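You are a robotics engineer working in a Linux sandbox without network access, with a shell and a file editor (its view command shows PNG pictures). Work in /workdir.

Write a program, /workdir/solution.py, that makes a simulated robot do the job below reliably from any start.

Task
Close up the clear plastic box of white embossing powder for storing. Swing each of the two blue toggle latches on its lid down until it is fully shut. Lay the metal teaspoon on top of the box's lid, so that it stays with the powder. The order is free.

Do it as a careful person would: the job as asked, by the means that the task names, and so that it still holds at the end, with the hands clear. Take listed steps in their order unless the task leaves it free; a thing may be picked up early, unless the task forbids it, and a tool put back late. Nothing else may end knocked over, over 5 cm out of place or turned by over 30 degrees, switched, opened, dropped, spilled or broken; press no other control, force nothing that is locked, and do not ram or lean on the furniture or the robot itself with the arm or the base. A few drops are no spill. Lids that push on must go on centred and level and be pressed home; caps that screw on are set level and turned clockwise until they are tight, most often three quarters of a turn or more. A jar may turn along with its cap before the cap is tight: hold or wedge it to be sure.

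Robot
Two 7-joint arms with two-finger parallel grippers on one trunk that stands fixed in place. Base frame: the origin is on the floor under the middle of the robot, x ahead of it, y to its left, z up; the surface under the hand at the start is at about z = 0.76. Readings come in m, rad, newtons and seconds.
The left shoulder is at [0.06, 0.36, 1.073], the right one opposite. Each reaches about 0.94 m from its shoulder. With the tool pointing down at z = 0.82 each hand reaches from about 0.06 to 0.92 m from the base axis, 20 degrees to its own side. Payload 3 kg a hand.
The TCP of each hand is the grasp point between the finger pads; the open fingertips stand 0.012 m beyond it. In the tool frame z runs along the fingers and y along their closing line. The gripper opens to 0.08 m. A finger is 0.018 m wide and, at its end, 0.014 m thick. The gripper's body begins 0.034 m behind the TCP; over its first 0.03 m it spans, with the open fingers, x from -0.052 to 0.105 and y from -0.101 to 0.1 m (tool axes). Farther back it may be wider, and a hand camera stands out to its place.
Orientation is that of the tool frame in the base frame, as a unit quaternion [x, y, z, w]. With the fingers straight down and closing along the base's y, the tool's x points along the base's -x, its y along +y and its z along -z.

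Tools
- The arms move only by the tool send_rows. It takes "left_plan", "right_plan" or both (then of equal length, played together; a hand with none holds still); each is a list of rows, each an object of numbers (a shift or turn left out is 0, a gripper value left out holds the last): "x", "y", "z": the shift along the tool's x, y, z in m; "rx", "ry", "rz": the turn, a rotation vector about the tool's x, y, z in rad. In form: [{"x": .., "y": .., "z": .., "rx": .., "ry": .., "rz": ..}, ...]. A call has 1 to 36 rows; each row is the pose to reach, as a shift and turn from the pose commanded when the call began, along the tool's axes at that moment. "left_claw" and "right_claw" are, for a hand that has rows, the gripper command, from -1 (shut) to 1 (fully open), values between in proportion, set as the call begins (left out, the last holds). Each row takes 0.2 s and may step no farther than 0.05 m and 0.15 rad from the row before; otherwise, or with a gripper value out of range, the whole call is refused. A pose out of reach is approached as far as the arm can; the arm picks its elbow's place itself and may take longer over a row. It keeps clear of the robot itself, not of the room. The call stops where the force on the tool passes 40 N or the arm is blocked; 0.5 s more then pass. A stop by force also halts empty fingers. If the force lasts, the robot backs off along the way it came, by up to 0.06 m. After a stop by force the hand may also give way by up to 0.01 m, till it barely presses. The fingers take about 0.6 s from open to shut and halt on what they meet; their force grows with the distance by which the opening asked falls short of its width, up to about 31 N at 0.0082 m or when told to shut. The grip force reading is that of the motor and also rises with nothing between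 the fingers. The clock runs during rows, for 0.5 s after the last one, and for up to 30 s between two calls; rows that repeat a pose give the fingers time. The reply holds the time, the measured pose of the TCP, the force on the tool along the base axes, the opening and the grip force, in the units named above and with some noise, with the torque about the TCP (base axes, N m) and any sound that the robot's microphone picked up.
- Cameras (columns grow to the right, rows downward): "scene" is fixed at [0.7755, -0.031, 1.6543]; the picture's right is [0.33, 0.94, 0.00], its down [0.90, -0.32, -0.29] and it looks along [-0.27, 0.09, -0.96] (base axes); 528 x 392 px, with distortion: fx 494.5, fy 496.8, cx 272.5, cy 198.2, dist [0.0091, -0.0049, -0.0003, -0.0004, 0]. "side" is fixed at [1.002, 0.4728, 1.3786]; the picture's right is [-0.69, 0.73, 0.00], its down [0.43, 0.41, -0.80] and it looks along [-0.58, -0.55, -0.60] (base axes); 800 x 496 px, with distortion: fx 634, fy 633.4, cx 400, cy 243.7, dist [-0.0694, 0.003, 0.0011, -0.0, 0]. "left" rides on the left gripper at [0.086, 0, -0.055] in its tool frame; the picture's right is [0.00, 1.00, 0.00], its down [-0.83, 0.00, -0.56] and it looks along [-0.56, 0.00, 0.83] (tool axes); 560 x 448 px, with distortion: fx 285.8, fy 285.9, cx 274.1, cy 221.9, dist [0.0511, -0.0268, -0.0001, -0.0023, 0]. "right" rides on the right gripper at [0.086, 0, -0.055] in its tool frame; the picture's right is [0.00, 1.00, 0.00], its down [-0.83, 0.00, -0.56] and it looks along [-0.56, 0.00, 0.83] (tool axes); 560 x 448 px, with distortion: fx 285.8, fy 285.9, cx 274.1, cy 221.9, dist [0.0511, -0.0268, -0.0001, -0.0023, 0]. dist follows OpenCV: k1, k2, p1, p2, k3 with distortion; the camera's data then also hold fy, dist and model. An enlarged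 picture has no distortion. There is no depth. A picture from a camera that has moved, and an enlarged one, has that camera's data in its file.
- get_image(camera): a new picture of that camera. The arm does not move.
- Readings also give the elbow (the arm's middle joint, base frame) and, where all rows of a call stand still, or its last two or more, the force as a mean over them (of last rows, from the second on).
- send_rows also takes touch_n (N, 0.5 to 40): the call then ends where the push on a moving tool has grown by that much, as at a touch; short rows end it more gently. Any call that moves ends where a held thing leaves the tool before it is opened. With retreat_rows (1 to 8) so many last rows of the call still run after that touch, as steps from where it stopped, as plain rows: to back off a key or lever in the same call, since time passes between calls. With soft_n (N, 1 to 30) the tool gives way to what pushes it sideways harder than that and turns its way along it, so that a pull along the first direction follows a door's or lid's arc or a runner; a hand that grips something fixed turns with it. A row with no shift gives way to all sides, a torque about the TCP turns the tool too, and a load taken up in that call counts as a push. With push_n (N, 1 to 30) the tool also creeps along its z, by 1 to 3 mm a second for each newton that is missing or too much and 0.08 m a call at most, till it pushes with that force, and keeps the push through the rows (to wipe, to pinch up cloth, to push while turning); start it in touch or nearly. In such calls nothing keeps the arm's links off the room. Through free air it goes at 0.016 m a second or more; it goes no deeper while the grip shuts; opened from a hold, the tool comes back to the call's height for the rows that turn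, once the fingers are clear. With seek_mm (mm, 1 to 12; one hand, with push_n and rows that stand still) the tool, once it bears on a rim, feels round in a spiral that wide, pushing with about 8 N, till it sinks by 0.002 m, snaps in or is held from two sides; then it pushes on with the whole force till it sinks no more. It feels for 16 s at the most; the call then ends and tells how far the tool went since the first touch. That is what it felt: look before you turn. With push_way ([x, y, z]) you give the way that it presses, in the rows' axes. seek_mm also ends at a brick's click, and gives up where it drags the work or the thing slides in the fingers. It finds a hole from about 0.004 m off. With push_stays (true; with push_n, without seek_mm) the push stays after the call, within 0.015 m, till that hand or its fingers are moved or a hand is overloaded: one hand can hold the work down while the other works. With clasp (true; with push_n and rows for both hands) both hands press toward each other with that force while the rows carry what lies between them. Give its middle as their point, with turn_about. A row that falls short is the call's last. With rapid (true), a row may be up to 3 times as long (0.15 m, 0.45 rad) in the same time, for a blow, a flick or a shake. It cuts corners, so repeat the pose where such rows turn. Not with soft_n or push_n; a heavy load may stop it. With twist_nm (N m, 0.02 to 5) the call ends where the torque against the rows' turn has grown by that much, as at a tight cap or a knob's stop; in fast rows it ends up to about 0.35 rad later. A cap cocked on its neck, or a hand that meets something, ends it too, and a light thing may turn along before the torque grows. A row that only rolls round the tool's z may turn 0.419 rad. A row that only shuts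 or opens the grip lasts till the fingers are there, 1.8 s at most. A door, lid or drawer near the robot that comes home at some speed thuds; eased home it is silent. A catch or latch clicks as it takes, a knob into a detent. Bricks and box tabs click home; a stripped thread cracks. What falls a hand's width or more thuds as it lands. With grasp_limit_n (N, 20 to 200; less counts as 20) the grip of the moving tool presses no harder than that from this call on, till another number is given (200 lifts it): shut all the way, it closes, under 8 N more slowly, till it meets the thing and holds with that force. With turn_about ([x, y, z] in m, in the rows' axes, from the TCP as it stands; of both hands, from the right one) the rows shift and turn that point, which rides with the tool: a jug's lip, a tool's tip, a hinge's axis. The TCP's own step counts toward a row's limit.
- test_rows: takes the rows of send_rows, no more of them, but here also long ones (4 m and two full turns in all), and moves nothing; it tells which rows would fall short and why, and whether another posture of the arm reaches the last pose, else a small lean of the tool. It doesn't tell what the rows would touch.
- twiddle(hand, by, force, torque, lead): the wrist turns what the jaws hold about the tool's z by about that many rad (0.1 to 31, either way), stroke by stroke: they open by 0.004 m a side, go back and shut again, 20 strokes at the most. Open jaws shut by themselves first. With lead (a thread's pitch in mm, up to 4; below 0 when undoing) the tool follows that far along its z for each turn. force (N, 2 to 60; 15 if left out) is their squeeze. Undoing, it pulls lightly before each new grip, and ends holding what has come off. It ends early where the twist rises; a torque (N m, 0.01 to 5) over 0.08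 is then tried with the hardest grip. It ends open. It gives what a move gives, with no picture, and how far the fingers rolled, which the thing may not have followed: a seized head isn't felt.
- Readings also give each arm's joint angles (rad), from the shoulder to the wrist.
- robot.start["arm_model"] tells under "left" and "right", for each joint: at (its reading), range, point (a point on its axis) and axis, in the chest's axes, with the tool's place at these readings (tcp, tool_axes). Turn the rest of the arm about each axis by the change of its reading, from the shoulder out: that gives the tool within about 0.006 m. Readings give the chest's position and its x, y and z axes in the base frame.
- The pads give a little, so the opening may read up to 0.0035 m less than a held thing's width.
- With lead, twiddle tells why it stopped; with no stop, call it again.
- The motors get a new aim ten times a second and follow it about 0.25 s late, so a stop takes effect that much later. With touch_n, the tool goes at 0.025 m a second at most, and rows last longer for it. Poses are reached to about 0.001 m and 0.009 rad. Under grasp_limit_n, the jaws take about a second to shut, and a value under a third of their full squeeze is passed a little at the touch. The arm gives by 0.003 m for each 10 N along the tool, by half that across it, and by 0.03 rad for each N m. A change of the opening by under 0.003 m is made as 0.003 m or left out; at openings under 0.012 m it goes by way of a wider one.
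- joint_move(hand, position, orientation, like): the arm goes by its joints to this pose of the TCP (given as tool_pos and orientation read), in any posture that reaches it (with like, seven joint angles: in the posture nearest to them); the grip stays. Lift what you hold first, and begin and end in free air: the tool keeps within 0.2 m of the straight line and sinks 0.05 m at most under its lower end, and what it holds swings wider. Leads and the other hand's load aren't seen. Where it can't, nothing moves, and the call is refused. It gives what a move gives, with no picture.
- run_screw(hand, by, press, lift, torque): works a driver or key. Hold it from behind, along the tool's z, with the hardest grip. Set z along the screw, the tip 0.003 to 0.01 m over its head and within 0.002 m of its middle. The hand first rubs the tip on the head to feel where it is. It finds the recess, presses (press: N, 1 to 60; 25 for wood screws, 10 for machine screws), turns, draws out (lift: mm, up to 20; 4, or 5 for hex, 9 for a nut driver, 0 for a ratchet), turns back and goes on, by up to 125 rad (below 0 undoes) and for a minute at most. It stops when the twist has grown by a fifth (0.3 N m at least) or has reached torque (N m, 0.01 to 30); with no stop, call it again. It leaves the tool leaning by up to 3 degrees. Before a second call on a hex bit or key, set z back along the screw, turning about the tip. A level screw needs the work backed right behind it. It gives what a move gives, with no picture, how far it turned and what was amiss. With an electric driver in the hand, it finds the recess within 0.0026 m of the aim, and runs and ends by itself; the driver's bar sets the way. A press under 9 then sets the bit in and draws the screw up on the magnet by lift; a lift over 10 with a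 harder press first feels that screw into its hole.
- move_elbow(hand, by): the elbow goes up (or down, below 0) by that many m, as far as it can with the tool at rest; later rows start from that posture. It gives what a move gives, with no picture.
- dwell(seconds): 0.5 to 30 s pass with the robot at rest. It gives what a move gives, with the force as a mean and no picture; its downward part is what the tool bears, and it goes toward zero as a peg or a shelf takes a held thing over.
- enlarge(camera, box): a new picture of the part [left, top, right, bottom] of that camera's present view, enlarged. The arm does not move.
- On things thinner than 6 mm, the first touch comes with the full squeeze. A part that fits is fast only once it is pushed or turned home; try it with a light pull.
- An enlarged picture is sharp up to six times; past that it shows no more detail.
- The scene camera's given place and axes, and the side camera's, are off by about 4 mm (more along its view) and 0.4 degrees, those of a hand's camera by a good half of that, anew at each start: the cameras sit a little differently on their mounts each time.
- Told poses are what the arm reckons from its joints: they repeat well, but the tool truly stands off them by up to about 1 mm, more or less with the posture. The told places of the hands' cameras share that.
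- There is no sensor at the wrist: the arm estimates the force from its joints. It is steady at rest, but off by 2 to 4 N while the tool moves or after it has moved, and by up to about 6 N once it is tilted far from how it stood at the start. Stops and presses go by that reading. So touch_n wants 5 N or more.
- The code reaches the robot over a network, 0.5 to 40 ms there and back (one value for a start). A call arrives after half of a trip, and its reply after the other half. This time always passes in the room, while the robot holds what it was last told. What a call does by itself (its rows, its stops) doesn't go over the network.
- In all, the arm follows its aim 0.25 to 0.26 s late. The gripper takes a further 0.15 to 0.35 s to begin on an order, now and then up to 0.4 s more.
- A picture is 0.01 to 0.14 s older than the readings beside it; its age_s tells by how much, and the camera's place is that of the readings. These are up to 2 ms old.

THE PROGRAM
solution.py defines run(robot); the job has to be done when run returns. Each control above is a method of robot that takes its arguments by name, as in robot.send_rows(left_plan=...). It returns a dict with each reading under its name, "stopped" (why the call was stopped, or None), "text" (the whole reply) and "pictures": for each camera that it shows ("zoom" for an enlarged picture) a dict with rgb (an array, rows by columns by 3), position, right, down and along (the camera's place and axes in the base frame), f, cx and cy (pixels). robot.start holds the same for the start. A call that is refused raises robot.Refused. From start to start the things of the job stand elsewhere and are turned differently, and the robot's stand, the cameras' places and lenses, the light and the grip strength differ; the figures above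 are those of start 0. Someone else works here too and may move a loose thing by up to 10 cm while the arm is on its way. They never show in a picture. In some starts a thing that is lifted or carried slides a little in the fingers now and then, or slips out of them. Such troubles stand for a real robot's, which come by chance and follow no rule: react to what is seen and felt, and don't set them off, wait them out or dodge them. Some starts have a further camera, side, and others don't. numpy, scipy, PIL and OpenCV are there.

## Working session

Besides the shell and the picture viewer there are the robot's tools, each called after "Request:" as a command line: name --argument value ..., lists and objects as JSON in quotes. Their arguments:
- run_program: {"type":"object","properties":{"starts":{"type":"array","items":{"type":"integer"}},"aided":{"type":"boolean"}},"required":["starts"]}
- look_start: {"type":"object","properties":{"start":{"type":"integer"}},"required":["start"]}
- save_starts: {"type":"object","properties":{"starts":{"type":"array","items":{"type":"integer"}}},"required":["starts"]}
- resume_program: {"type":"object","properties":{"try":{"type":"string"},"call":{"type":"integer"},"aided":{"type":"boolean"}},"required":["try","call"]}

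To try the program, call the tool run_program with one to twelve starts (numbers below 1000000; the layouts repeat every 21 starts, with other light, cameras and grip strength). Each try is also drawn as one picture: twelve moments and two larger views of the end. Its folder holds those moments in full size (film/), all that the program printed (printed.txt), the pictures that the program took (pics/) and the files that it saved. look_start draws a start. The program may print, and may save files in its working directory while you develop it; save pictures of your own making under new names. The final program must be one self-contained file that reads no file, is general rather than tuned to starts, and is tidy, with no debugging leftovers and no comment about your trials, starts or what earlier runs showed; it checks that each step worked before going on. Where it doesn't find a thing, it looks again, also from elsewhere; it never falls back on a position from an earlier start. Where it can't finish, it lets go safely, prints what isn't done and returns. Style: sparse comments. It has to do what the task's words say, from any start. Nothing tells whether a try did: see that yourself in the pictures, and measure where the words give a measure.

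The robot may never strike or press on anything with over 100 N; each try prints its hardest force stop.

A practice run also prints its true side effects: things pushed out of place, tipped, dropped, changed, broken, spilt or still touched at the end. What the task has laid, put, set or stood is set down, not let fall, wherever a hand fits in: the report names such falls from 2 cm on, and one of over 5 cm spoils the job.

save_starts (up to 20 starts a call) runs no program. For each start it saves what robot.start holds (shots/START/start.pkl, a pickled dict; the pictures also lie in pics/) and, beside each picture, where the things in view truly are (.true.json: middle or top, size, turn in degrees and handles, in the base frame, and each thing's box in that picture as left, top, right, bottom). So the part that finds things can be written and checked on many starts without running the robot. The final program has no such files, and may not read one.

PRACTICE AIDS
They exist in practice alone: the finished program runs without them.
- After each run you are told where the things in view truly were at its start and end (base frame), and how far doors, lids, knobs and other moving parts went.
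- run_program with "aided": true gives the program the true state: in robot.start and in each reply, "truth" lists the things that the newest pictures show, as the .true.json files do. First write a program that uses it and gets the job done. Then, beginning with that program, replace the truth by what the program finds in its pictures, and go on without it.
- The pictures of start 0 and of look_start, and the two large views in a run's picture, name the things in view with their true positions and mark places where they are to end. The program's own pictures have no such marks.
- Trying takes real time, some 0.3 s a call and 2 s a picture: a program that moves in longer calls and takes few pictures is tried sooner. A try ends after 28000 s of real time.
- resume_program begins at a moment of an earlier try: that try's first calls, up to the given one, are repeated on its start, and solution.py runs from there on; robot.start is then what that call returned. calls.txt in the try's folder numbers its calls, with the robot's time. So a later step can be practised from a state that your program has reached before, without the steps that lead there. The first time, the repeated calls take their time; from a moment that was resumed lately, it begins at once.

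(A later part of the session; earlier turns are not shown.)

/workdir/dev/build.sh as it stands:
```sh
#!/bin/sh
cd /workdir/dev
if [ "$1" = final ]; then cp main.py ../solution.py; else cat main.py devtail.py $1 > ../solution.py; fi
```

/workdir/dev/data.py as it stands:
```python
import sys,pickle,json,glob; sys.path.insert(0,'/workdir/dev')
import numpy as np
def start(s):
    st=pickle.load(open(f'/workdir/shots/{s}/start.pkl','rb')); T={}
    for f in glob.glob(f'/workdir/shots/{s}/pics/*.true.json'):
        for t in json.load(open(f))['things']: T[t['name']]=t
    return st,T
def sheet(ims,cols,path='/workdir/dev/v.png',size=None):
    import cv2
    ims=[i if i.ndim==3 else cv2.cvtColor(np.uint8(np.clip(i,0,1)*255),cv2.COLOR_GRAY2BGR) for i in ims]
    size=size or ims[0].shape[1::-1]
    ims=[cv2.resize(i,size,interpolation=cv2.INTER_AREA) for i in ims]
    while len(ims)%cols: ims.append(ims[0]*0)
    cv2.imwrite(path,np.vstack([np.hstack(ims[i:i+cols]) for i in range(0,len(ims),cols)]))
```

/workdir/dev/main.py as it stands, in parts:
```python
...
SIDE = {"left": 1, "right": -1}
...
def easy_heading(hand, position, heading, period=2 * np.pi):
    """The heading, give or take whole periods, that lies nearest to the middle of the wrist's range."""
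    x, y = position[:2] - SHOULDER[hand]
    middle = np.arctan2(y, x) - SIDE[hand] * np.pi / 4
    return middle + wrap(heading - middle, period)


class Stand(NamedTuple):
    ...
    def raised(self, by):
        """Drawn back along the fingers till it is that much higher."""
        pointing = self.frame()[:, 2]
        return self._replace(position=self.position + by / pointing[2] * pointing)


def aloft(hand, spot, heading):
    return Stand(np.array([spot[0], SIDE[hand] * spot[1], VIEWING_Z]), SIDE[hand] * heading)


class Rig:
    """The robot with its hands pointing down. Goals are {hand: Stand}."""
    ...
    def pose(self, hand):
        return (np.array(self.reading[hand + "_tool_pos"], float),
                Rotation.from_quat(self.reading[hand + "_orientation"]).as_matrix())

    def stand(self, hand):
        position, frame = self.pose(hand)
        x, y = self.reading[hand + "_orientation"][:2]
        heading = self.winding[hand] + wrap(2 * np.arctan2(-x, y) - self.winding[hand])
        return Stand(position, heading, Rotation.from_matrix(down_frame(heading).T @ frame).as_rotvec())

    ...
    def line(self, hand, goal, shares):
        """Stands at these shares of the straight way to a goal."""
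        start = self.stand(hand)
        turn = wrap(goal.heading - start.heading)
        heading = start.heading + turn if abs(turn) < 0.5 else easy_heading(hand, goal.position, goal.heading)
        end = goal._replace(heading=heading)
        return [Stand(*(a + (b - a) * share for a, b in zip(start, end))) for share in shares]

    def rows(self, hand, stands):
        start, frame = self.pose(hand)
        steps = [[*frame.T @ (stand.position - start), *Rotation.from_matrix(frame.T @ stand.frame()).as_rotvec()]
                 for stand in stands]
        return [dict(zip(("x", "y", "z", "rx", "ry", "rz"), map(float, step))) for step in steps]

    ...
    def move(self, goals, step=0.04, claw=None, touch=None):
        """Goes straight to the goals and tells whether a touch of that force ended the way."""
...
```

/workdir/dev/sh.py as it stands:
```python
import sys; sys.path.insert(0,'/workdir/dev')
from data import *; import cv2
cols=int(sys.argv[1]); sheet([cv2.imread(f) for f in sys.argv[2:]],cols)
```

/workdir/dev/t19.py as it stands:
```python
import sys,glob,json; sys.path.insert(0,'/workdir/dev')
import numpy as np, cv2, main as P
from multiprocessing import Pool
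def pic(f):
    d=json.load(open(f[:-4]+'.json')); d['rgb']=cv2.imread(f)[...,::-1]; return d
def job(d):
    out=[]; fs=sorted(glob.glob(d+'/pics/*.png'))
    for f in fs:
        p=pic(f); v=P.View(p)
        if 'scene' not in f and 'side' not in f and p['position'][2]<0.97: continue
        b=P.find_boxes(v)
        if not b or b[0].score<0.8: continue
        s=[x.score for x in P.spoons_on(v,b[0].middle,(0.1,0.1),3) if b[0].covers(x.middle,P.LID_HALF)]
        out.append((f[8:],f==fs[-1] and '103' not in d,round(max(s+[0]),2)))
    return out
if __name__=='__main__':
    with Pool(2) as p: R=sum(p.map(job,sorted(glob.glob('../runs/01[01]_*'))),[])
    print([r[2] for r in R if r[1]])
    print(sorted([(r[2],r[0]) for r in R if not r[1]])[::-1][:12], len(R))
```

Request:
run_program --starts '[153,0,8]' --aided true

```text
start 153: the program ran to its end; ended at 470 s after 312 calls; force stops 0; side effects: none; picture: runs/036_start153/film.png
truly, at the start (base frame, m): right powder box latch middle [0.724, -0.069, 0.821], turned to 100.0 degrees (shut 0.0, open 100.0); left powder box latch middle [0.637, 0.103, 0.821], turned to 100.0 degrees (shut 0.0, open 100.0); teaspoon middle [0.261, -0.23, 0.767], turned 104.0 degrees; powder box lid middle [0.681, 0.017, 0.815], turned -63.0 degrees; large clear stamp middle [0.595, -0.205, 0.769], turned -82.0 degrees; heat tool switch middle [0.678, -0.277, 0.792], turned to -0.0 degrees (shut 0.0, open -22.0); heat tool middle [0.712, -0.3, 0.792], turned 10.0 degrees; powder tray middle [0.665, 0.27, 0.77], turned -4.0 degrees; embossing powder box middle [0.681, 0.017, 0.789], turned -63.0 degrees; anti-static powder brush middle [0.742, -0.131, 0.778], turned 13.0 degrees; cross-lock tweezers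 middle [0.757, -0.391, 0.77], turned -6.0 degrees; wire stand middle [0.777, -0.289, 0.773], turned to -0.0 degrees (shut 0.0, open 62.0); tweezer arm middle [0.739, -0.397, 0.768], turned to -0.0 degrees (shut 0.0, open 4.0); craft mat middle [0.75, -0.15, 0.761], turned -90.0 degrees; brush cap middle [0.748, -0.077, 0.774], turned 13.0 degrees; scrap paper middle [0.675, 0.42, 0.76], its own corners [[0.598, 0.468, 0.76], [0.604, 0.364, 0.76], [0.752, 0.371, 0.76], [0.746, 0.476, 0.76]], 100% lying open
truly, at the end (base frame, m): right powder box latch middle [0.722, -0.064, 0.811], turned to -0.0 degrees (shut 0.0, open 100.0); left powder box latch middle [0.639, 0.102, 0.811], turned to -0.0 degrees (shut 0.0, open 100.0); teaspoon middle [0.677, 0.026, 0.826], turned 116.0 degrees; powder box lid middle [0.681, 0.019, 0.815], turned -64.0 degrees; piece of twine middle [0.541, 0.518, 0.761]; scrap paper middle [0.675, 0.42, 0.76], its own corners [[0.598, 0.468, 0.76], [0.604, 0.364, 0.76], [0.752, 0.371, 0.76], [0.746, 0.476, 0.76]], 100% lying open; dust cloth middle [0.665, 0.595, 0.761], its own corners [[0.592, 0.68, 0.761], [0.579, 0.523, 0.764], [0.735, 0.509, 0.764], [0.749, 0.667, 0.762]], 100% lying open; heat tool switch middle [0.678, -0.277, 0.792], turned to -0.0 degrees (shut 0.0, open -22.0); heat tool middle [0.712, -0.3, 0.792], turned 10.0 degrees; tweezer arm middle [0.739, -0.397, 0.768], turned to -0.0 degrees (shut 0.0, open 4.0); cross-lock tweezers middle [0.757, -0.391, 0.77], turned -6.0 degrees; powder tray middle [0.665, 0.27, 0.77], turned -4.0 degrees; gel pen middle [0.603, -0.725, 0.764], turned -92.0 degrees; heat tool cord middle [0.768, -0.554, 0.768]; large clear stamp middle [0.595, -0.205, 0.769], turned -82.0 degrees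; wire stand middle [0.777, -0.289, 0.773], turned to -0.0 degrees (shut 0.0, open 62.0)
truly, parts that move: right powder box latch turns from 0 (shut) to 100 (open) degrees: 100 at the start, -0 to 100 on the way, -0 at the end; left powder box latch turns from 0 (shut) to 100 (open) degrees: 100 at the start, -0 to 100 on the way, -0 at the end; heat tool switch turns from 0 (shut) to -22 (open) degrees: -0 at the start, -0 to -0 on the way, -0 at the end; wire stand turns from 0 (shut) to 62 (open) degrees: -0 at the start, -0 to -0 on the way, -0 at the end; tweezer arm turns from 0 (shut) to 4 (open) degrees: -0 at the start, -0 to -0 on the way, -0 at the end
put [ 0.304 -0.446  0.767] yaw -4 right 0.25
  -> OK 38s [0.68  0.025 0.826] yaw 117 [0.08 0.37 1.4 ] [ 0.08 -0.36  1.4 ]
put [ 0.277 -0.347  0.767] yaw 61 left 0.25
  -> OK 42s [0.68  0.018 0.826] yaw 116 [0.08 0.38 1.4 ] [ 0.09 -0.36  1.4 ]
harness: a hand fell short of its goal
put [0.301 0.397 0.767] yaw -112 left 0.25
Setback: the fingers did not close on the handle.
Setback: the spoon is not where it was.
  -> OK 70s [0.683 0.012 0.826] yaw -62 [0.12 0.24 1.37] [ 0.08 -0.36  1.4 ]
put [0.309 0.342 0.767] yaw -28 left 0.25
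  -> OK 39s [0.682 0.02  0.826] yaw -65 [0.08 0.41 1.4 ] [ 0.09 -0.36  1.4 ]
harness: a hand fell short of its goal
put [ 0.303 -0.409  0.767] yaw 109 right 0.25
  -> OK 43s [0.677 0.026 0.826] yaw 116 [0.07 0.41 1.4 ] [ 0.14 -0.19  1.34]

start 0: the program ran to its end; ended at 283 s after 202 calls; force stops 0; side effects: none; picture: runs/036_start0/film.png
truly, at the start (base frame, m): right powder box latch middle [0.724, -0.019, 0.821], turned to 100.0 degrees (shut 0.0, open 100.0); left powder box latch middle [0.637, 0.153, 0.821], turned to 100.0 degrees (shut 0.0, open 100.0); teaspoon middle [0.351, -0.077, 0.767], turned 158.0 degrees; powder box lid middle [0.681, 0.067, 0.815], turned -63.0 degrees; powder tray middle [0.665, 0.32, 0.77], turned -4.0 degrees; heat tool switch middle [0.678, -0.227, 0.792], turned to -0.0 degrees (shut 0.0, open -22.0); scrap paper middle [0.675, 0.47, 0.76], its own corners [[0.598, 0.518, 0.76], [0.604, 0.414, 0.76], [0.752, 0.421, 0.76], [0.746, 0.526, 0.76]], 100% lying open; heat tool middle [0.712, -0.25, 0.792], turned 10.0 degrees; large clear stamp middle [0.595, -0.155, 0.769], turned -82.0 degrees; anti-static powder brush middle [0.742, -0.081, 0.778], turned 13.0 degrees; piece of twine middle [0.541, 0.568, 0.761]; wire stand middle [0.777, -0.239, 0.773], turned to -0.0 degrees (shut 0.0, open 62.0); embossing powder box middle [0.681, 0.067, 0.789], turned -63.0 degrees; card front middle [0.85, 0.32, 0.76], turned -86.0 degrees; cross-lock tweezers middle [0.757, -0.341, 0.77], turned -6.0 degrees; craft mat middle [0.75, -0.1, 0.761], turned -90.0 degrees
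truly, at the end (base frame, m): right powder box latch middle [0.722, -0.017, 0.811], turned to -0.0 degrees (shut 0.0, open 100.0); left powder box latch middle [0.64, 0.149, 0.811], turned to -0.0 degrees (shut 0.0, open 100.0); teaspoon middle [0.457, -0.317, 0.767], turned 115.0 degrees; powder box lid middle [0.681, 0.066, 0.815], turned -64.0 degrees; piece of twine middle [0.541, 0.568, 0.761]; scrap paper middle [0.675, 0.47, 0.76], its own corners [[0.598, 0.518, 0.76], [0.604, 0.414, 0.76], [0.752, 0.421, 0.76], [0.746, 0.526, 0.76]], 100% lying open; gel pen middle [0.603, -0.675, 0.764], turned -92.0 degrees; powder tray middle [0.665, 0.32, 0.77], turned -4.0 degrees; dust cloth middle [0.665, 0.645, 0.761], its own corners [[0.592, 0.73, 0.761], [0.579, 0.573, 0.764], [0.735, 0.559, 0.764], [0.749, 0.717, 0.762]], 100% lying open; heat tool cord middle [0.768, -0.504, 0.768]; tweezer arm middle [0.739, -0.347, 0.768], turned to -0.0 degrees (shut 0.0, open 4.0); cross-lock tweezers middle [0.757, -0.341, 0.77], turned -6.0 degrees; heat tool middle [0.712, -0.25, 0.792], turned 10.0 degrees; heat tool switch middle [0.678, -0.227, 0.792], turned to -0.0 degrees (shut 0.0, open -22.0); gel pen middle [0.707, -0.689, 0.764], turned -83.0 degrees; card strip middle [0.55, -0.8, 0.76], turned -87.0 degrees
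truly, parts that move: right powder box latch turns from 0 (shut) to 100 (open) degrees: 100 at the start, -0 to 100 on the way, -0 at the end; left powder box latch turns from 0 (shut) to 100 (open) degrees: 100 at the start, -0 to 100 on the way, -0 at the end; heat tool switch turns from 0 (shut) to -22 (open) degrees: -0 at the start, -0 to -0 on the way, -0 at the end; wire stand turns from 0 (shut) to 62 (open) degrees: -0 at the start, -0 to -0 on the way, -0 at the end; tweezer arm turns from 0 (shut) to 4 (open) degrees: -0 at the start, -0 to -0 on the way, -0 at the end
put [ 0.288 -0.306  0.767] yaw 118 left 0.25
  -> OK 37s [0.686 0.07  0.826] yaw 114 [0.09 0.35 1.4 ] [ 0.08 -0.37  1.4 ]
skip [ 0.265 -0.416  0.76 ]
put [ 0.272 -0.344  0.767] yaw 96 left 0.25
Setback: the spoon slipped out.
Setback: the spoon is not where it was.
Setback: the spoon needs another grip.
Setback: the spoon slipped out.
Setback: the spoon slipped out.
Setback: the spoon slipped out.
Setback: the spoon slipped out.
Setback: the spoon is not where it was.
  -> FAILED 8 attempts failed 114s [ 0.457 -0.317  0.767] yaw 115 [0.09 0.34 1.4 ] [ 0.06 -0.44  1.39]

start 8: the program crashed; ended at 440 s after 321 calls; force stops 0; side effects: none; picture: runs/036_start8/film.png
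truly, at the start (base frame, m): right powder box latch middle [0.724, -0.119, 0.821], turned to 100.0 degrees (shut 0.0, open 100.0); left powder box latch middle [0.637, 0.053, 0.821], turned to 100.0 degrees (shut 0.0, open 100.0); teaspoon middle [0.302, 0.07, 0.767], turned -65.0 degrees; powder box lid middle [0.681, -0.033, 0.815], turned -63.0 degrees; large clear stamp middle [0.595, -0.255, 0.769], turned -82.0 degrees; heat tool switch middle [0.678, -0.327, 0.792], turned to -0.0 degrees (shut 0.0, open -22.0); heat tool middle [0.712, -0.35, 0.792], turned 10.0 degrees; powder tray middle [0.665, 0.22, 0.77], turned -4.0 degrees; anti-static powder brush middle [0.742, -0.181, 0.778], turned 13.0 degrees; scrap paper middle [0.675, 0.37, 0.76], its own corners [[0.598, 0.418, 0.76], [0.604, 0.314, 0.76], [0.752, 0.321, 0.76], [0.746, 0.426, 0.76]], 100% lying open; piece of twine middle [0.541, 0.468, 0.761]; craft mat middle [0.75, -0.2, 0.761], turned -90.0 degrees; wire stand middle [0.777, -0.339, 0.773], turned to -0.0 degrees (shut 0.0, open 62.0); brush cap middle [0.748, -0.127, 0.774], turned 13.0 degrees; cross-lock tweezers middle [0.757, -0.441, 0.77], turned -6.0 degrees; tweezer arm middle [0.739, -0.447, 0.768], turned to -0.0 degrees (shut 0.0, open 4.0)
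truly, at the end (base frame, m): right powder box latch middle [0.73, -0.11, 0.811], turned to -0.0 degrees (shut 0.0, open 100.0); left powder box latch middle [0.646, 0.055, 0.811], turned to -0.0 degrees (shut 0.0, open 100.0); teaspoon middle [0.302, 0.37, 0.767], turned 143.0 degrees; powder box lid middle [0.688, -0.027, 0.815], turned -63.0 degrees; piece of twine middle [0.541, 0.468, 0.761]; dust cloth middle [0.665, 0.545, 0.761], its own corners [[0.592, 0.63, 0.761], [0.579, 0.473, 0.764], [0.735, 0.459, 0.764], [0.749, 0.617, 0.762]], 100% lying open; scrap paper middle [0.675, 0.37, 0.76], its own corners [[0.598, 0.418, 0.76], [0.604, 0.314, 0.76], [0.752, 0.321, 0.76], [0.746, 0.426, 0.76]], 100% lying open; gift box lid middle [0.81, 0.56, 0.794], turned -82.0 degrees; powder tray middle [0.665, 0.22, 0.77], turned -4.0 degrees; gift box middle [0.81, 0.56, 0.78], turned -82.0 degrees; stamp scrubber middle [0.88, 0.42, 0.767], turned -94.0 degrees
truly, parts that move: right powder box latch turns from 0 (shut) to 100 (open) degrees: 100 at the start, -0 to 100 on the way, -0 at the end; left powder box latch turns from 0 (shut) to 100 (open) degrees: 100 at the start, -0 to 100 on the way, -0 at the end; heat tool switch turns from 0 (shut) to -22 (open) degrees: -0 at the start, -0 to -0 on the way, -0 at the end; wire stand turns from 0 (shut) to 62 (open) degrees: -0 at the start, -0 to -0 on the way, -0 at the end; tweezer arm turns from 0 (shut) to 4 (open) degrees: -0 at the start, -0 to -0 on the way, -0 at the end
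Setback: the spoon is not where it was.
Setback: the spoon is not where it was.
put [ 0.292 -0.376  0.767] yaw -37 right 0.25
Setback: the spoon slipped out.
Setback: the spoon slipped out.
  -> OK 127s [ 0.687 -0.023  0.826] yaw 119 [0.08 0.37 1.4 ] [ 0.16 -0.16  1.31]
skip [0.303 0.432 0.76 ]
harness: a hand fell short of its goal
put [0.281 0.41  0.767] yaw 87 left 0.25
  -> OK 43s [ 0.686 -0.02   0.826] yaw 120 [0.07 0.43 1.39] [ 0.09 -0.33  1.4 ]
put [ 0.265 -0.369  0.767] yaw 83 right 0.25
  -> OK 58s [ 0.688 -0.028  0.826] yaw 117 [0.1  0.32 1.4 ] [ 0.17 -0.15  1.3 ]
harness: a hand fell short of its goal
Traceback (most recent call last):
  File "solution.py", line 860, in run
    rig.rise(); print("put", _say(_truth(robot)), hand, tilt); rig.park(); print("=== go", n, file=_log); t0 = rig.reading["clock"]
    ~~~~~~~~^^
  File "solution.py", line 470, in rise
    self.move(goals, step)
    ~~~~~~~~~^^^^^^^^^^^^^
  File "solution.py", line 821, in _m
    try: return _move(self, goals, *a, **k)
                ~~~~~^^^^^^^^^^^^^^^^^^^^^^
  File "solution.py", line 456, in move
    raise Setback("a hand fell short of its goal")
<run_path>.Setback: a hand fell short of its goal
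```

```bash
cd /workdir/runs; awk '/=== go 2/{p=1} p' 036_start0/log.txt | cut -c1-210 | head -120
```

```text
=== go 2
look scene
  find_spoons (0.2755 -0.3495 0.7600 94.3 s0.90) 1.7s
reaches {'left': (-86, array([0., 0., 0.]))} True
move t=176.4 {'claw': 1} l [ 0.2786 -0.3503  0.8914] err [ 3.1 -0.8 -0.6] w0.0800 F[-0.5 -0.9  0.5]  
look left
  find_spoons (0.2733 -0.3411 0.7600 94.0 s0.92) 0.6s
reaches {'left': (-86, array([0., 0., 0.]))} True
move t=179.2 {'claw': 0.0} l [ 0.2732 -0.345   0.8411] err [-0.4  0.1 -0.9] w0.0400 F[ 0.1 -0.6  1.9]  
look left
  fit_spoon (0.2729 -0.3407 0.7600 93.9 s0.90) 0.0s
move t=182.3 {'step': 0.004, 'touch': 8} l [ 0.2725 -0.3455  0.7907] err [-1.1 -0.4 -0.3] w0.0400 F[-1.  -1.6  2.9]  
move t=184.3 {'step': 0.002, 'touch': 8} l [ 0.2739 -0.3448  0.7785] err [0.3 0.3 0.5] w0.0400 F[ 0.2 -2.4  1.7]  
move t=186.4 {'step': 0.0007, 'touch': 6} l [ 0.2742 -0.345   0.7735] err [0.6 0.1 0. ] w0.0400 F[ 1.4 -1.6  0.4]  
look left
  fit_spoon (0.2726 -0.3413 0.7600 94.3 s0.84) 0.0s
move t=187.7 {'claw': -1} l [ 0.2742 -0.345   0.7735] err [0. 0. 0.] w0.0048 F[ 1.3 -1.6  0.3]  
move t=189.4 {} l [ 0.2748 -0.3453  0.86  ] err [ 0.2 -0.4 -0.8] w0.0048 F[ 0.3 -2.2 -0.6]  
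SETBACK stopped in row 8 (left hand): the held thing left the tool; the commanded pose i
move t=191.4 {'step': 0.025} l [ 0.3975 -0.2193  0.8619] err [-283.4 -285.4    1.1] w0.0000 F[ 0.2 -2.   0.7] stopped in row 8 (left hand): the held thing left the tool; the commanded pose is now the  
SETBACK the spoon slipped out
move t=192.1 {} l [ 0.3975 -0.2196  0.8892] err [ 0.  -0.4 -0.8] w0.0000 F[ 0.1 -1.4 -1.2]  
move t=196.4 {'claw': 1} l [0.5    0.4808 0.9989] err [ 0.   0.8 -1.1] w0.0800 F[-0.5 -1.7  0.6]  
reaches {'right': (101, array([0., 0., 0.]))} True
move t=199.8 {'claw': 1} r [ 0.3972 -0.2193  0.8918] err [-0.3  0.  -0.2] w0.0796 F[-0.4 -0.5 -0.6]  
look right
  find_spoons (0.3482 -0.3252 0.7600 103.9 s0.72) 0.7s
SETBACK the spoon is not where it was
reaches {'right': (104, array([0., 0., 0.]))} True
move t=202.5 {'claw': 1} r [ 0.349  -0.3249  0.8922] err [0.8 0.3 0.2] w0.0796 F[-0.4  0.4 -0.9]  
look right
  find_spoons (0.3505 -0.3280 0.7600 109.2 s0.91) 0.6s
reaches {'right': (109, array([0., 0., 0.]))} False
SETBACK the spoon needs another grip
reaches {'right': (109, array([0., 0., 0.]))} False
reaches {'right': (289, array([0., 0., 0.]))} False
move t=206.4 {'claw': 1} r [ 0.4995 -0.4804  1.0004] err [-0.5 -0.4  0.4] w0.0796 F[-1.2 -0.4 -1. ]  
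reaches {'left': (-71, array([0., 0., 0.]))} True
move t=211.2 {'claw': 1} l [ 0.3517 -0.3276  0.8912] err [ 1.2  0.4 -0.8] w0.0800 F[-1.2 -1.8  0.4]  
look left
  find_spoons (0.3527 -0.3227 0.7600 110.1 s0.90) 0.7s
reaches {'left': (-70, array([0., 0., 0.]))} True
move t=213.2 {'claw': 0.0} l [ 0.354  -0.3276  0.8423] err [-0.  -1.2  0.3] w0.0400 F[ 0.  -1.   0.6]  
look left
  fit_spoon (0.3529 -0.3229 0.7600 110.4 s0.88) 0.0s
move t=216.4 {'step': 0.004, 'touch': 8} l [ 0.3539 -0.3263  0.7911] err [-0.1  0.1  0.1] w0.0400 F[ 0.  -1.   3.2]  
move t=218.3 {'step': 0.002, 'touch': 8} l [ 0.3543 -0.3263  0.7777] err [ 0.3  0.1 -0.3] w0.0400 F[-0.1 -1.4  1.6]  
move t=220.2 {'step': 0.0007, 'touch': 6} l [ 0.354  -0.3271  0.7734] err [-0.  -0.7 -0.1] w0.0400 F[-0.9 -2.1  2.2]  
look left
  fit_spoon (0.3521 -0.3223 0.7600 109.9 s0.86) 0.0s
move t=221.4 {'claw': -1} l [ 0.354  -0.3271  0.7734] err [0. 0. 0.] w0.0052 F[-0.9 -2.   2.2]  
SETBACK stopped in row 6 (left hand): the held thing left the tool; the commanded pose i
move t=223.0 {} l [ 0.3546 -0.3261  0.8614] err [0.1 1.2 0.6] w0.0000 F[-0.3 -1.2  0.1] stopped in row 6 (left hand): the held thing left the tool; the commanded pose is now the  
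SETBACK the spoon slipped out
move t=223.7 {} l [ 0.3553 -0.3256  0.8888] err [ 0.5  0.5 -1.2] w0.0000 F[ 0.1 -1.2 -0.4]  
move t=228.4 {'claw': 1} l [0.4993 0.4806 1.0002] err [-0.7  0.6  0.2] w0.0800 F[-0.3 -3.   0.1] r [ 0.4996 -0.4801  1.0002] err [-0.4 -0.1  0.2] w0.0796 F[-0.9 -0.6 -0.3]  
look scene
  find_spoons (0.3711 -0.3693 0.7600 111.0 s0.90) 1.8s
reaches {'right': (111, array([0., 0., 0.]))} True
move t=233.8 {'claw': 1} r [ 0.3715 -0.3688  0.892 ] err [0.4 0.5 0. ] w0.0796 F[-0.4 -0.8 -0.9]  
look right
  find_spoons (0.3670 -0.3680 0.7600 111.4 s0.93) 0.6s
reaches {'right': (111, array([0., 0., 0.]))} True
move t=235.3 {'claw': 0.0} r [ 0.3683 -0.3723  0.8417] err [-0.2 -0.6 -0.3] w0.0396 F[-1.  -0.9  1.1]  
look right
  fit_spoon (0.3678 -0.3692 0.7600 111.3 s0.91) 0.0s
move t=238.5 {'step': 0.004, 'touch': 8} r [ 0.369  -0.3714  0.7915] err [0.5 0.3 0.5] w0.0396 F[-0.7 -0.6 -0.1]  
move t=240.4 {'step': 0.002, 'touch': 8} r [ 0.3692 -0.3711  0.7777] err [ 0.7  0.6 -0.3] w0.0396 F[-1.9 -0.8  0.1]  
move t=242.3 {'step': 0.0007, 'touch': 6} r [ 0.3678 -0.3718  0.7732] err [-0.7 -0.1 -0.3] w0.0396 F[-0.1  0.2 -0.5]  
look right
  fit_spoon (0.3687 -0.3721 0.7600 110.8 s0.78) 0.0s
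move t=243.7 {'claw': -1} r [ 0.3678 -0.3718  0.7732] err [0. 0. 0.] w0.0056 F[ 0.1  0.  -0.3]  
SETBACK stopped in row 4 (right hand): the held thing left the tool; the commanded pose 
move t=245.2 {} r [ 0.3678 -0.3712  0.8214] err [ -0.1   1.1 -39.4] w0.0000 F[-0.3 -1.2 -0.3] stopped in row 4 (right hand): the held thing left the tool; the commanded pose is now the 
SETBACK the spoon slipped out
move t=246.3 {} r [ 0.3683 -0.3715  0.8903] err [0.5 0.  0.3] w0.0000 F[-0.4 -0.1 -0.4]  
reaches {'right': (112, array([0., 0., 0.]))} True
move t=247.5 {'claw': 1} r [ 0.367  -0.3711  0.8917] err [-0.8  0.1 -0.3] w0.0796 F[-0.5 -0.1  0. ]  
look right
  find_spoons (0.3698 -0.3785 0.7600 112.8 s0.94) 0.6s
reaches {'right': (113, array([0., 0., 0.]))} True
move t=249.5 {'claw': 0.0} r [ 0.3711 -0.3818  0.8416] err [-0.3  0.4 -0.4] w0.0396 F[-0.3 -0.3 -0.7]  
look right
  fit_spoon (0.3705 -0.3799 0.7600 113.2 s0.90) 0.0s
move t=252.7 {'step': 0.004, 'touch': 8} r [ 0.3721 -0.3823  0.7912] err [ 0.7 -0.1  0.2] w0.0396 F[ 0.1  0.7 -0.3]  
move t=254.6 {'step': 0.002, 'touch': 8} r [ 0.371  -0.3825  0.7777] err [-0.4 -0.3 -0.3] w0.0396 F[-1.3 -0.5 -1. ]  
move t=256.5 {'step': 0.0007, 'touch': 6} r [ 0.3709 -0.3821  0.7738] err [-0.5  0.1  0.3] w0.0396 F[-0.4 -0.1 -0.9]  
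look right
  fit_spoon (0.3726 -0.3844 0.7600 112.3 s0.78) 0.0s
move t=257.9 {'claw': -1} r [ 0.3711 -0.382   0.7737] err [ 0.2  0.1 -0.1] w0.0060 F[-0.2  0.1 -1. ]  
SETBACK stopped in row 4 (right hand): the held thing left the tool; the commanded pose 
move t=259.4 {} r [ 0.3718 -0.3827  0.8179] err [  0.9  -0.4 -42.9] w0.0000 F[ 0.1  0.5 -0.7] stopped in row 4 (right hand): the held thing left the tool; the commanded pose is now the 
SETBACK the spoon slipped out
move t=260.7 {} r [ 0.3716 -0.3832  0.8899] err [-0.  -0.3 -0.1] w0.0000 F[ 1.   0.  -0.9]  
reaches {'right': (113, array([0., 0., 0.]))} True
move t=261.9 {'claw': 1} r [ 0.3716 -0.3826  0.8921] err [-0.2  0.1  0.1] w0.0800 F[-1.2 -0.2  0. ]  
look right
  find_spoons (0.3743 -0.3860 0.7600 113.8 s0.96) 0.7s
reaches {'right': (114, array([0., 0., 0.]))} True
move t=263.5 {'claw': 0.0} r [ 0.3761 -0.3897  0.8424] err [0.2 0.  0.4] w0.0400 F[-0.5 -0.4 -0.3]  
look right
  fit_spoon (0.3754 -0.3873 0.7600 113.5 s0.94) 0.0s
move t=266.7 {'step': 0.004, 'touch': 8} r [ 0.3758 -0.3895  0.7902] err [-0.1  0.2 -0.8] w0.0400 F[ 0.  -0.3 -0.1]  
move t=268.6 {'step': 0.002, 'touch': 8} r [ 0.3756 -0.3899  0.7785] err [-0.3 -0.2  0.5] w0.0400 F[ 0.6  1.2 -0.1]  
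move t=270.7 {'step': 0.0007, 'touch': 6} r [ 0.3761 -0.3894  0.7728] err [ 0.2  0.3 -0.7] w0.0400 F[-0.8 -1.2 -0.8]  
look right
  fit_spoon (0.3775 -0.3926 0.7600 113.4 s0.77) 0.0s
move t=271.8 {'claw': -1} r [ 0.3762 -0.3894  0.7728] err [0.1 0.  0. ] w0.0056 F[-0.4 -1.  -0.7]  
move t=274.0 {} r [ 0.3754 -0.3897  0.8618] err [-0.5 -0.1  1. ] w0.0056 F[-0.8  0.  -1.1]  
SETBACK stopped in row 7 (right hand): the held thing left the tool; the commanded pose 
move t=275.8 {'step': 0.025} r [ 0.471  -0.2479  0.861 ] err [-209.9 -314.     0.2] w0.0000 F[-0.8 -0.4 -0.3] stopped in row 7 (right hand): the held thing left the tool; the commanded pose is now the 
SETBACK the spoon slipped out
move t=276.7 {} r [ 0.4711 -0.2484  0.8899] err [ 0.2 -0.5 -0.1] w0.0000 F[-0.3 -1.5 -0.4]  
reaches {'right': (114, array([0., 0., 0.]))} True
move t=278.2 {'claw': 1} r [ 0.4713 -0.2473  0.8916] err [ 0.3  0.6 -0.4] w0.0796 F[-0.8 -0.3 -0.9]  
look right
  find_spoons (0.4580 -0.3187 0.7600 116.1 s0.93) 0.7s
SETBACK the spoon is not where it was
SETBACK 8 attempts failed
move t=282.7 {'claw': 1} l [0.4995 0.4799 0.9999] err [-0.5 -0.1 -0.1] w0.0800 F[-0.4 -2.   1.8] r [ 0.4987 -0.4801  1.0003] err [-1.3 -0.1  0.3] w0.0796 F[-0.8 -0.5  0.1]  
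```

```bash
cd /workdir/runs; tail -22 036_start8/log.txt | cut -c1-230; echo; grep -n -B4 "SETBACK" 036_start153/log.txt | cut -c1-200 | head -70
```

```text
=== scenario 4
reaches {'left': (-39, array([0.1566, 0.1949, 0.    ]))} True
reaches {'left': (-63, array([0.1566, 0.1949, 0.    ]))} False
reaches {'left': (-39, array([0., 0., 0.]))} False
reaches {'right': (141, array([-0.1566, -0.1949,  0.    ]))} True
reaches {'right': (117, array([-0.1566, -0.1949,  0.    ]))} True
move t=408.1 {'claw': -0.5} r [ 0.719  -0.0416  0.9542] err [ 0.3  0.2 -0.8] w0.0196 F[-1.2  1.1 -0.4]  
move t=414.4 {'step': 0.004, 'touch': 8} r [ 0.6954 -0.0309  0.854 ] err [ 0.3  0.3 -0. ] w0.0196 F[-2.9  0.8  3.6]  
move t=416.3 {'step': 0.002, 'touch': 8} r [ 0.6921 -0.0306  0.8413] err [-0.  -0.8  0.3] w0.0196 F[-0.6  0.4  2.6]  
move t=418.4 {'step': 0.0007, 'touch': 6} r [ 0.6909 -0.0288  0.8365] err [-0.2  0.6 -0. ] w0.0196 F[-1.1  0.5  2. ]  
move t=419.6 {'claw': -1} r [ 0.691  -0.0288  0.8365] err [0.1 0.  0. ] w0.0049 F[-0.8  0.   1.5]  
move t=420.5 {} r [ 0.7033 -0.0347  0.8894] err [-0.4 -0.3 -0.6] w0.0049 F[-1.1  1.2 -1. ]  
move t=426.1 {'step': 0.025} r [0.3295 0.3697 0.8784] err [-0.4  0.4  1.3] w0.0049 F[1.8 0.5 1.8]  
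move t=431.4 {'step': 0.004, 'touch': 8} r [0.3091 0.3697 0.7949] err [-0.1  0.4 -1.2] w0.0049 F[-0.6  2.   1.9]  
move t=433.3 {'step': 0.002, 'touch': 8} r [0.3062 0.3693 0.7834] err [ 0.3 -0.   0.3] w0.0049 F[-0.5  0.4  2.6]  
move t=435.9 {'step': 0.0007, 'touch': 6} r [0.3039 0.3697 0.7776] err [-0.4  0.4  0.5] w0.0049 F[0.1 0.3 3.9]  
move t=436.8 {'claw': -0.5} r [0.3038 0.3694 0.7775] err [-0.1 -0.3 -0.1] w0.0199 F[-0.6  0.4  4.3]  
SETBACK a hand fell short of its goal
move t=437.7 {'step': 0.01} r [0.3063 0.3697 0.7873] err [ -5.    0.4 -20.2] w0.0199 F[-0.3  1.2 -0.4]  
move t=438.9 {'claw': 0} r [0.3063 0.3698 0.7876] err [0.  0.1 0.3] w0.0399 F[-0.4  1.1 -0.8]  
SETBACK a hand fell short of its goal
move t=439.6 {} r [0.3063 0.3698 0.7876] err [ -25.4    0.2 -102.4] w0.0399 F[-0.4  1.1 -0.6]  

189-move t=228.2 {} l [0.6719 0.0044 0.8902] err [-0.4  0.9  0.2] w0.0020 F[ 0.8 -2.6 -2.2]  
190-move t=233.4 {'step': 0.025} l [0.3124 0.4025 0.8744] err [-0.7 -1.  -3.4] w0.0020 F[ 0.6 -1.2 -2.2]  
191-move t=238.1 {'step': 0.004, 'touch': 8} l [0.2925 0.4035 0.7976] err [ 0.1 -0.   0.8] w0.0020 F[ 1.3 -2.5  0. ]  
192-move t=239.4 {'step': 0.002, 'touch': 8} l [0.292  0.4033 0.7951] err [ 2.9 -0.2 11.3] w0.0020 F[ 0.6 -1.7 -2.6]  
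193:SETBACK a hand fell short of its goal
--
216-look left
217-  fit_spoon (0.3040 0.3977 0.7600 -112.8 s0.73) 0.0s
218-move t=264.9 {'claw': -1} l [0.3082 0.4007 0.7798] err [0. 0. 0.] w0.0020 F[ 0.2  0.2 -1.7]  
219-move t=266.2 {'claw': -0.5} l [0.3082 0.4007 0.7798] err [0. 0. 0.] w0.0200 F[ 0.3  0.3 -1.8]  
220:SETBACK the fingers did not close on the handle
--
227-reaches {'left': (-113, array([ 0.2303, -0.0972,  0.    ]))} True
228-move t=276.1 {'claw': 1} l [0.3372 0.3979 0.8978] err [ 0.1  0.6 -0.2] w0.0800 F[ 2.  -1.9 -2.1]  
229-look left
230-  find_spoons (0.3098 0.3949 0.7600 -91.5 s0.93) 0.7s
231:SETBACK the spoon is not where it was
--
329-move t=407.6 {} r [0.6657 0.0234 0.8895] err [-0.3  0.3 -0.5] w0.0020 F[ 0.3 -0.6  1.1]  
330-move t=413.2 {'step': 0.025} r [ 0.3125 -0.4144  0.8779] err [0.8 0.2 0.1] w0.0020 F[-0.8  0.7 -0.8]  
331-move t=418.2 {'step': 0.004, 'touch': 8} r [ 0.2909 -0.415   0.7965] err [-0.1 -0.4 -0.3] w0.0020 F[-1.6  0.6 -2.7]  
332-move t=419.5 {'step': 0.002, 'touch': 8} r [ 0.29   -0.4148  0.7936] err [ 2.3 -0.2  9.8] w0.0020 F[-1.9 -0.6  1.6]  
333:SETBACK a hand fell short of its goal
```

```bash
cd /workdir/dev; tail -8 ../runs/036_start8/calls.txt; python - <<'EOF'
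from t21 import *
d='../runs/036_start0'
fs=[f for f in sorted(glob.glob(d+'/pics/*.png'))]
print([f.split('/')[-1][:-4] for f in fs[-28:]])
EOF
cat > d3.py <<'EOF'

def run(robot):
    rig = Rig.__new__(Rig); rig.robot = robot; rig.reading = robot.start
    rig.winding = {h: easy_heading(h, rig.pose(h)[0], 0.0) for h in SIDE}
    rig.winding["right"] = np.radians(141)
    for h in SIDE: print(h, rig.stand(h), robot.start[h + "_joint angles"], robot.start[h + "_elbow"])
    def test(name, goal):
        way = rig.line("right", goal, np.linspace(0.2, 1, 5))
        print(name, "->", robot.test_rows(right_plan=rig.rows("right", way))["text"][:260])
    s = rig.stand("right"); up = s.raised(0.1)
    test("up", up); test("up+ahead", up._replace(position=up.position + [0.08, 0, 0])); test("up+inward", up._replace(position=up.position + [0.0, -0.08, 0]))
    rig.move({"left": aloft("left", (0.42, 0.62), 0)})
    test("up, left arm aside", up)
EOF
./build.sh d3.py
```

```text
314 426.1 s send_rows
315 431.4 s send_rows
316 433.3 s send_rows
317 435.9 s send_rows
318 436.8 s send_rows
319 437.7 s send_rows
320 438.9 s send_rows
321 439.6 s send_rows
['094_left', '098_left', '103_left', '105_scene', '106_scene', '112_scene', '136_scene', '138_scene', '141_left', '145_left', '149_left', '159_right', '162_right', '170_left', '173_left', '177_left', '183_scene', '186_right', '189_right', '194_right', '200_right', '203_right', '208_right', '214_right', '217_right', '222_right', '229_right', '231_scene']
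```

Request:
resume_program --try "036_start8" --call 320

```text
start 8: the program ran to its end; ended at 440 s after 5 calls; force stops 0; side effects: none; picture: runs/037_start8/film.png
truly, at the start (base frame, m): right powder box latch middle [0.724, -0.119, 0.821], turned to 100.0 degrees (shut 0.0, open 100.0); left powder box latch middle [0.637, 0.053, 0.821], turned to 100.0 degrees (shut 0.0, open 100.0); teaspoon middle [0.302, 0.07, 0.767], turned -65.0 degrees; powder box lid middle [0.681, -0.033, 0.815], turned -63.0 degrees; large clear stamp middle [0.595, -0.255, 0.769], turned -82.0 degrees; heat tool switch middle [0.678, -0.327, 0.792], turned to -0.0 degrees (shut 0.0, open -22.0); heat tool middle [0.712, -0.35, 0.792], turned 10.0 degrees; powder tray middle [0.665, 0.22, 0.77], turned -4.0 degrees; anti-static powder brush middle [0.742, -0.181, 0.778], turned 13.0 degrees; scrap paper middle [0.675, 0.37, 0.76], its own corners [[0.598, 0.418, 0.76], [0.604, 0.314, 0.76], [0.752, 0.321, 0.76], [0.746, 0.426, 0.76]], 100% lying open; piece of twine middle [0.541, 0.468, 0.761]; craft mat middle [0.75, -0.2, 0.761], turned -90.0 degrees; wire stand middle [0.777, -0.339, 0.773], turned to -0.0 degrees (shut 0.0, open 62.0); brush cap middle [0.748, -0.127, 0.774], turned 13.0 degrees; cross-lock tweezers middle [0.757, -0.441, 0.77], turned -6.0 degrees; tweezer arm middle [0.739, -0.447, 0.768], turned to -0.0 degrees (shut 0.0, open 4.0)
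truly, at the end (base frame, m): right powder box latch middle [0.73, -0.11, 0.811], turned to -0.0 degrees (shut 0.0, open 100.0); left powder box latch middle [0.646, 0.055, 0.811], turned to -0.0 degrees (shut 0.0, open 100.0); teaspoon middle [0.302, 0.37, 0.767], turned 143.0 degrees; powder box lid middle [0.688, -0.027, 0.815], turned -63.0 degrees; piece of twine middle [0.541, 0.468, 0.761]; dust cloth middle [0.665, 0.545, 0.761], its own corners [[0.592, 0.63, 0.761], [0.579, 0.473, 0.764], [0.735, 0.459, 0.764], [0.749, 0.617, 0.762]], 100% lying open; scrap paper middle [0.675, 0.37, 0.76], its own corners [[0.598, 0.418, 0.76], [0.604, 0.314, 0.76], [0.752, 0.321, 0.76], [0.746, 0.426, 0.76]], 100% lying open; powder tray middle [0.665, 0.22, 0.77], turned -4.0 degrees; gift box lid middle [0.81, 0.56, 0.794], turned -82.0 degrees
truly, parts that move: right powder box latch turns from 0 (shut) to 100 (open) degrees: 100 at the start, -0 to 100 on the way, -0 at the end; left powder box latch turns from 0 (shut) to 100 (open) degrees: 100 at the start, -0 to 100 on the way, -0 at the end; heat tool switch turns from 0 (shut) to -22 (open) degrees: -0 at the start, -0 to -0 on the way, -0 at the end; wire stand turns from 0 (shut) to 62 (open) degrees: -0 at the start, -0 to -0 on the way, -0 at the end; tweezer arm turns from 0 (shut) to 4 (open) degrees: -0 at the start, -0 to -0 on the way, -0 at the end
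left Stand(position=array([0.5022, 0.4804, 1.0034]), heading=np.float64(-0.005999982000097104), lean=array([-0.006,  0.002,  0.   ])) [-0.962, -0.229, 0.691, 2.456, 0.182, 0.873, -0.41] [0.0981, 0.322, 1.395]
right Stand(position=array([0.3063, 0.3697, 0.7876]), heading=np.float64(2.4681479397070736), lean=array([-0.15  , -0.1918, -0.    ])) [-1.785, -1.227, 2.813, 0.862, 0.576, 1.222, -1.484] [0.1549, -0.0492, 1.106]
up -> right hand would fall short: row 1, 2, 3, 4, 5 (row 1: the arm would meet the other arm; short by 0.021 m and 0.0 rad; another posture of the arm reaches the last pose)
up+ahead -> right hand would fall short: row 3, 4, 5 (row 3: joint 3 at its end (1 is at the shoulder); short by 0.02 m and 0.0 rad; no clear posture reaches the last pose from here; it does with the tool turned by [0.401, -0.332, -0.105] rad about the base axes)
up+inward -> right hand would fall short: row 1, 2, 3, 4, 5 (row 1: the arm would meet the other arm; short by 0.026 m and 0.0 rad; another posture of the arm reaches the last pose)
up, left arm aside -> right hand would fall short: row 1, 2, 3, 4, 5 (row 1: the arm would meet the other arm; short by 0.021 m and 0.0 rad; another posture of the arm reaches the last pose)
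```

```bash
cd /workdir/dev; d=../runs/036_start0/pics; python sh.py 3 $d/103_left.png $d/149_left.png $d/177_left.png $d/194_right.png $d/208_right.png $d/222_right.png; grep -c "slipped out" ../runs/03[13]_*/printed.txt | tr '\n' ' '; echo; for f in ../runs/0*/log.txt; do n=$(grep -c "SETBACK the spoon slipped" $f); g=$(grep -c "{'claw': -1}" $f); [ $n -gt 0 ] && echo -n "$(basename $(dirname $f)):$n/$g "; done
```

```text
../runs/031_start135/printed.txt:0 ../runs/031_start136/printed.txt:0 ../runs/031_start137/printed.txt:0 ../runs/031_start138/printed.txt:0 ../runs/031_start139/printed.txt:1 ../runs/031_start140/printed.txt:0 ../runs/031_start141/printed.txt:0 ../runs/031_start142/printed.txt:1 ../runs/031_start143/printed.txt:0 ../runs/031_start144/printed.txt:0 ../runs/031_start145/printed.txt:1 ../runs/031_start146/printed.txt:0 ../runs/033_start147/printed.txt:1 ../runs/033_start148/printed.txt:0 ../runs/033_start149/printed.txt:0 ../runs/033_start150/printed.txt:0 ../runs/033_start151/printed.txt:0 ../runs/033_start152/printed.txt:1 ../runs/033_start153/printed.txt:0 ../runs/033_start154/printed.txt:0 ../runs/033_start155/printed.txt:0 ../runs/033_start156/printed.txt:0 ../runs/033_start157/printed.txt:0 ../runs/033_start158/printed.txt:0 
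016_start113:1/2 016_start122:1/2 018_start126:2/3 018_start127:2/3 018_start129:1/2 018_start130:1/2 019_start5:9/26 019_start7:4/19 020_start2:3/14 020_start20:4/8 020_start4:1/9 020_start7:3/13 021_start2:3/21 021_start20:4/6 021_start4:1/5 022_start4:3/14 025_start18:9/22 025_start3:2/7 025_start41:7/26 026_start18:4/22 026_start3:4/14 026_start41:8/26 027_start3:7/49 027_start41:5/35 029_start13:7/37 029_start20:9/33 029_start3:10/33 029_start8:8/26 030_start5:1/3 032_start135:1/3 036_start0:5/9 036_start8:2/10 
```

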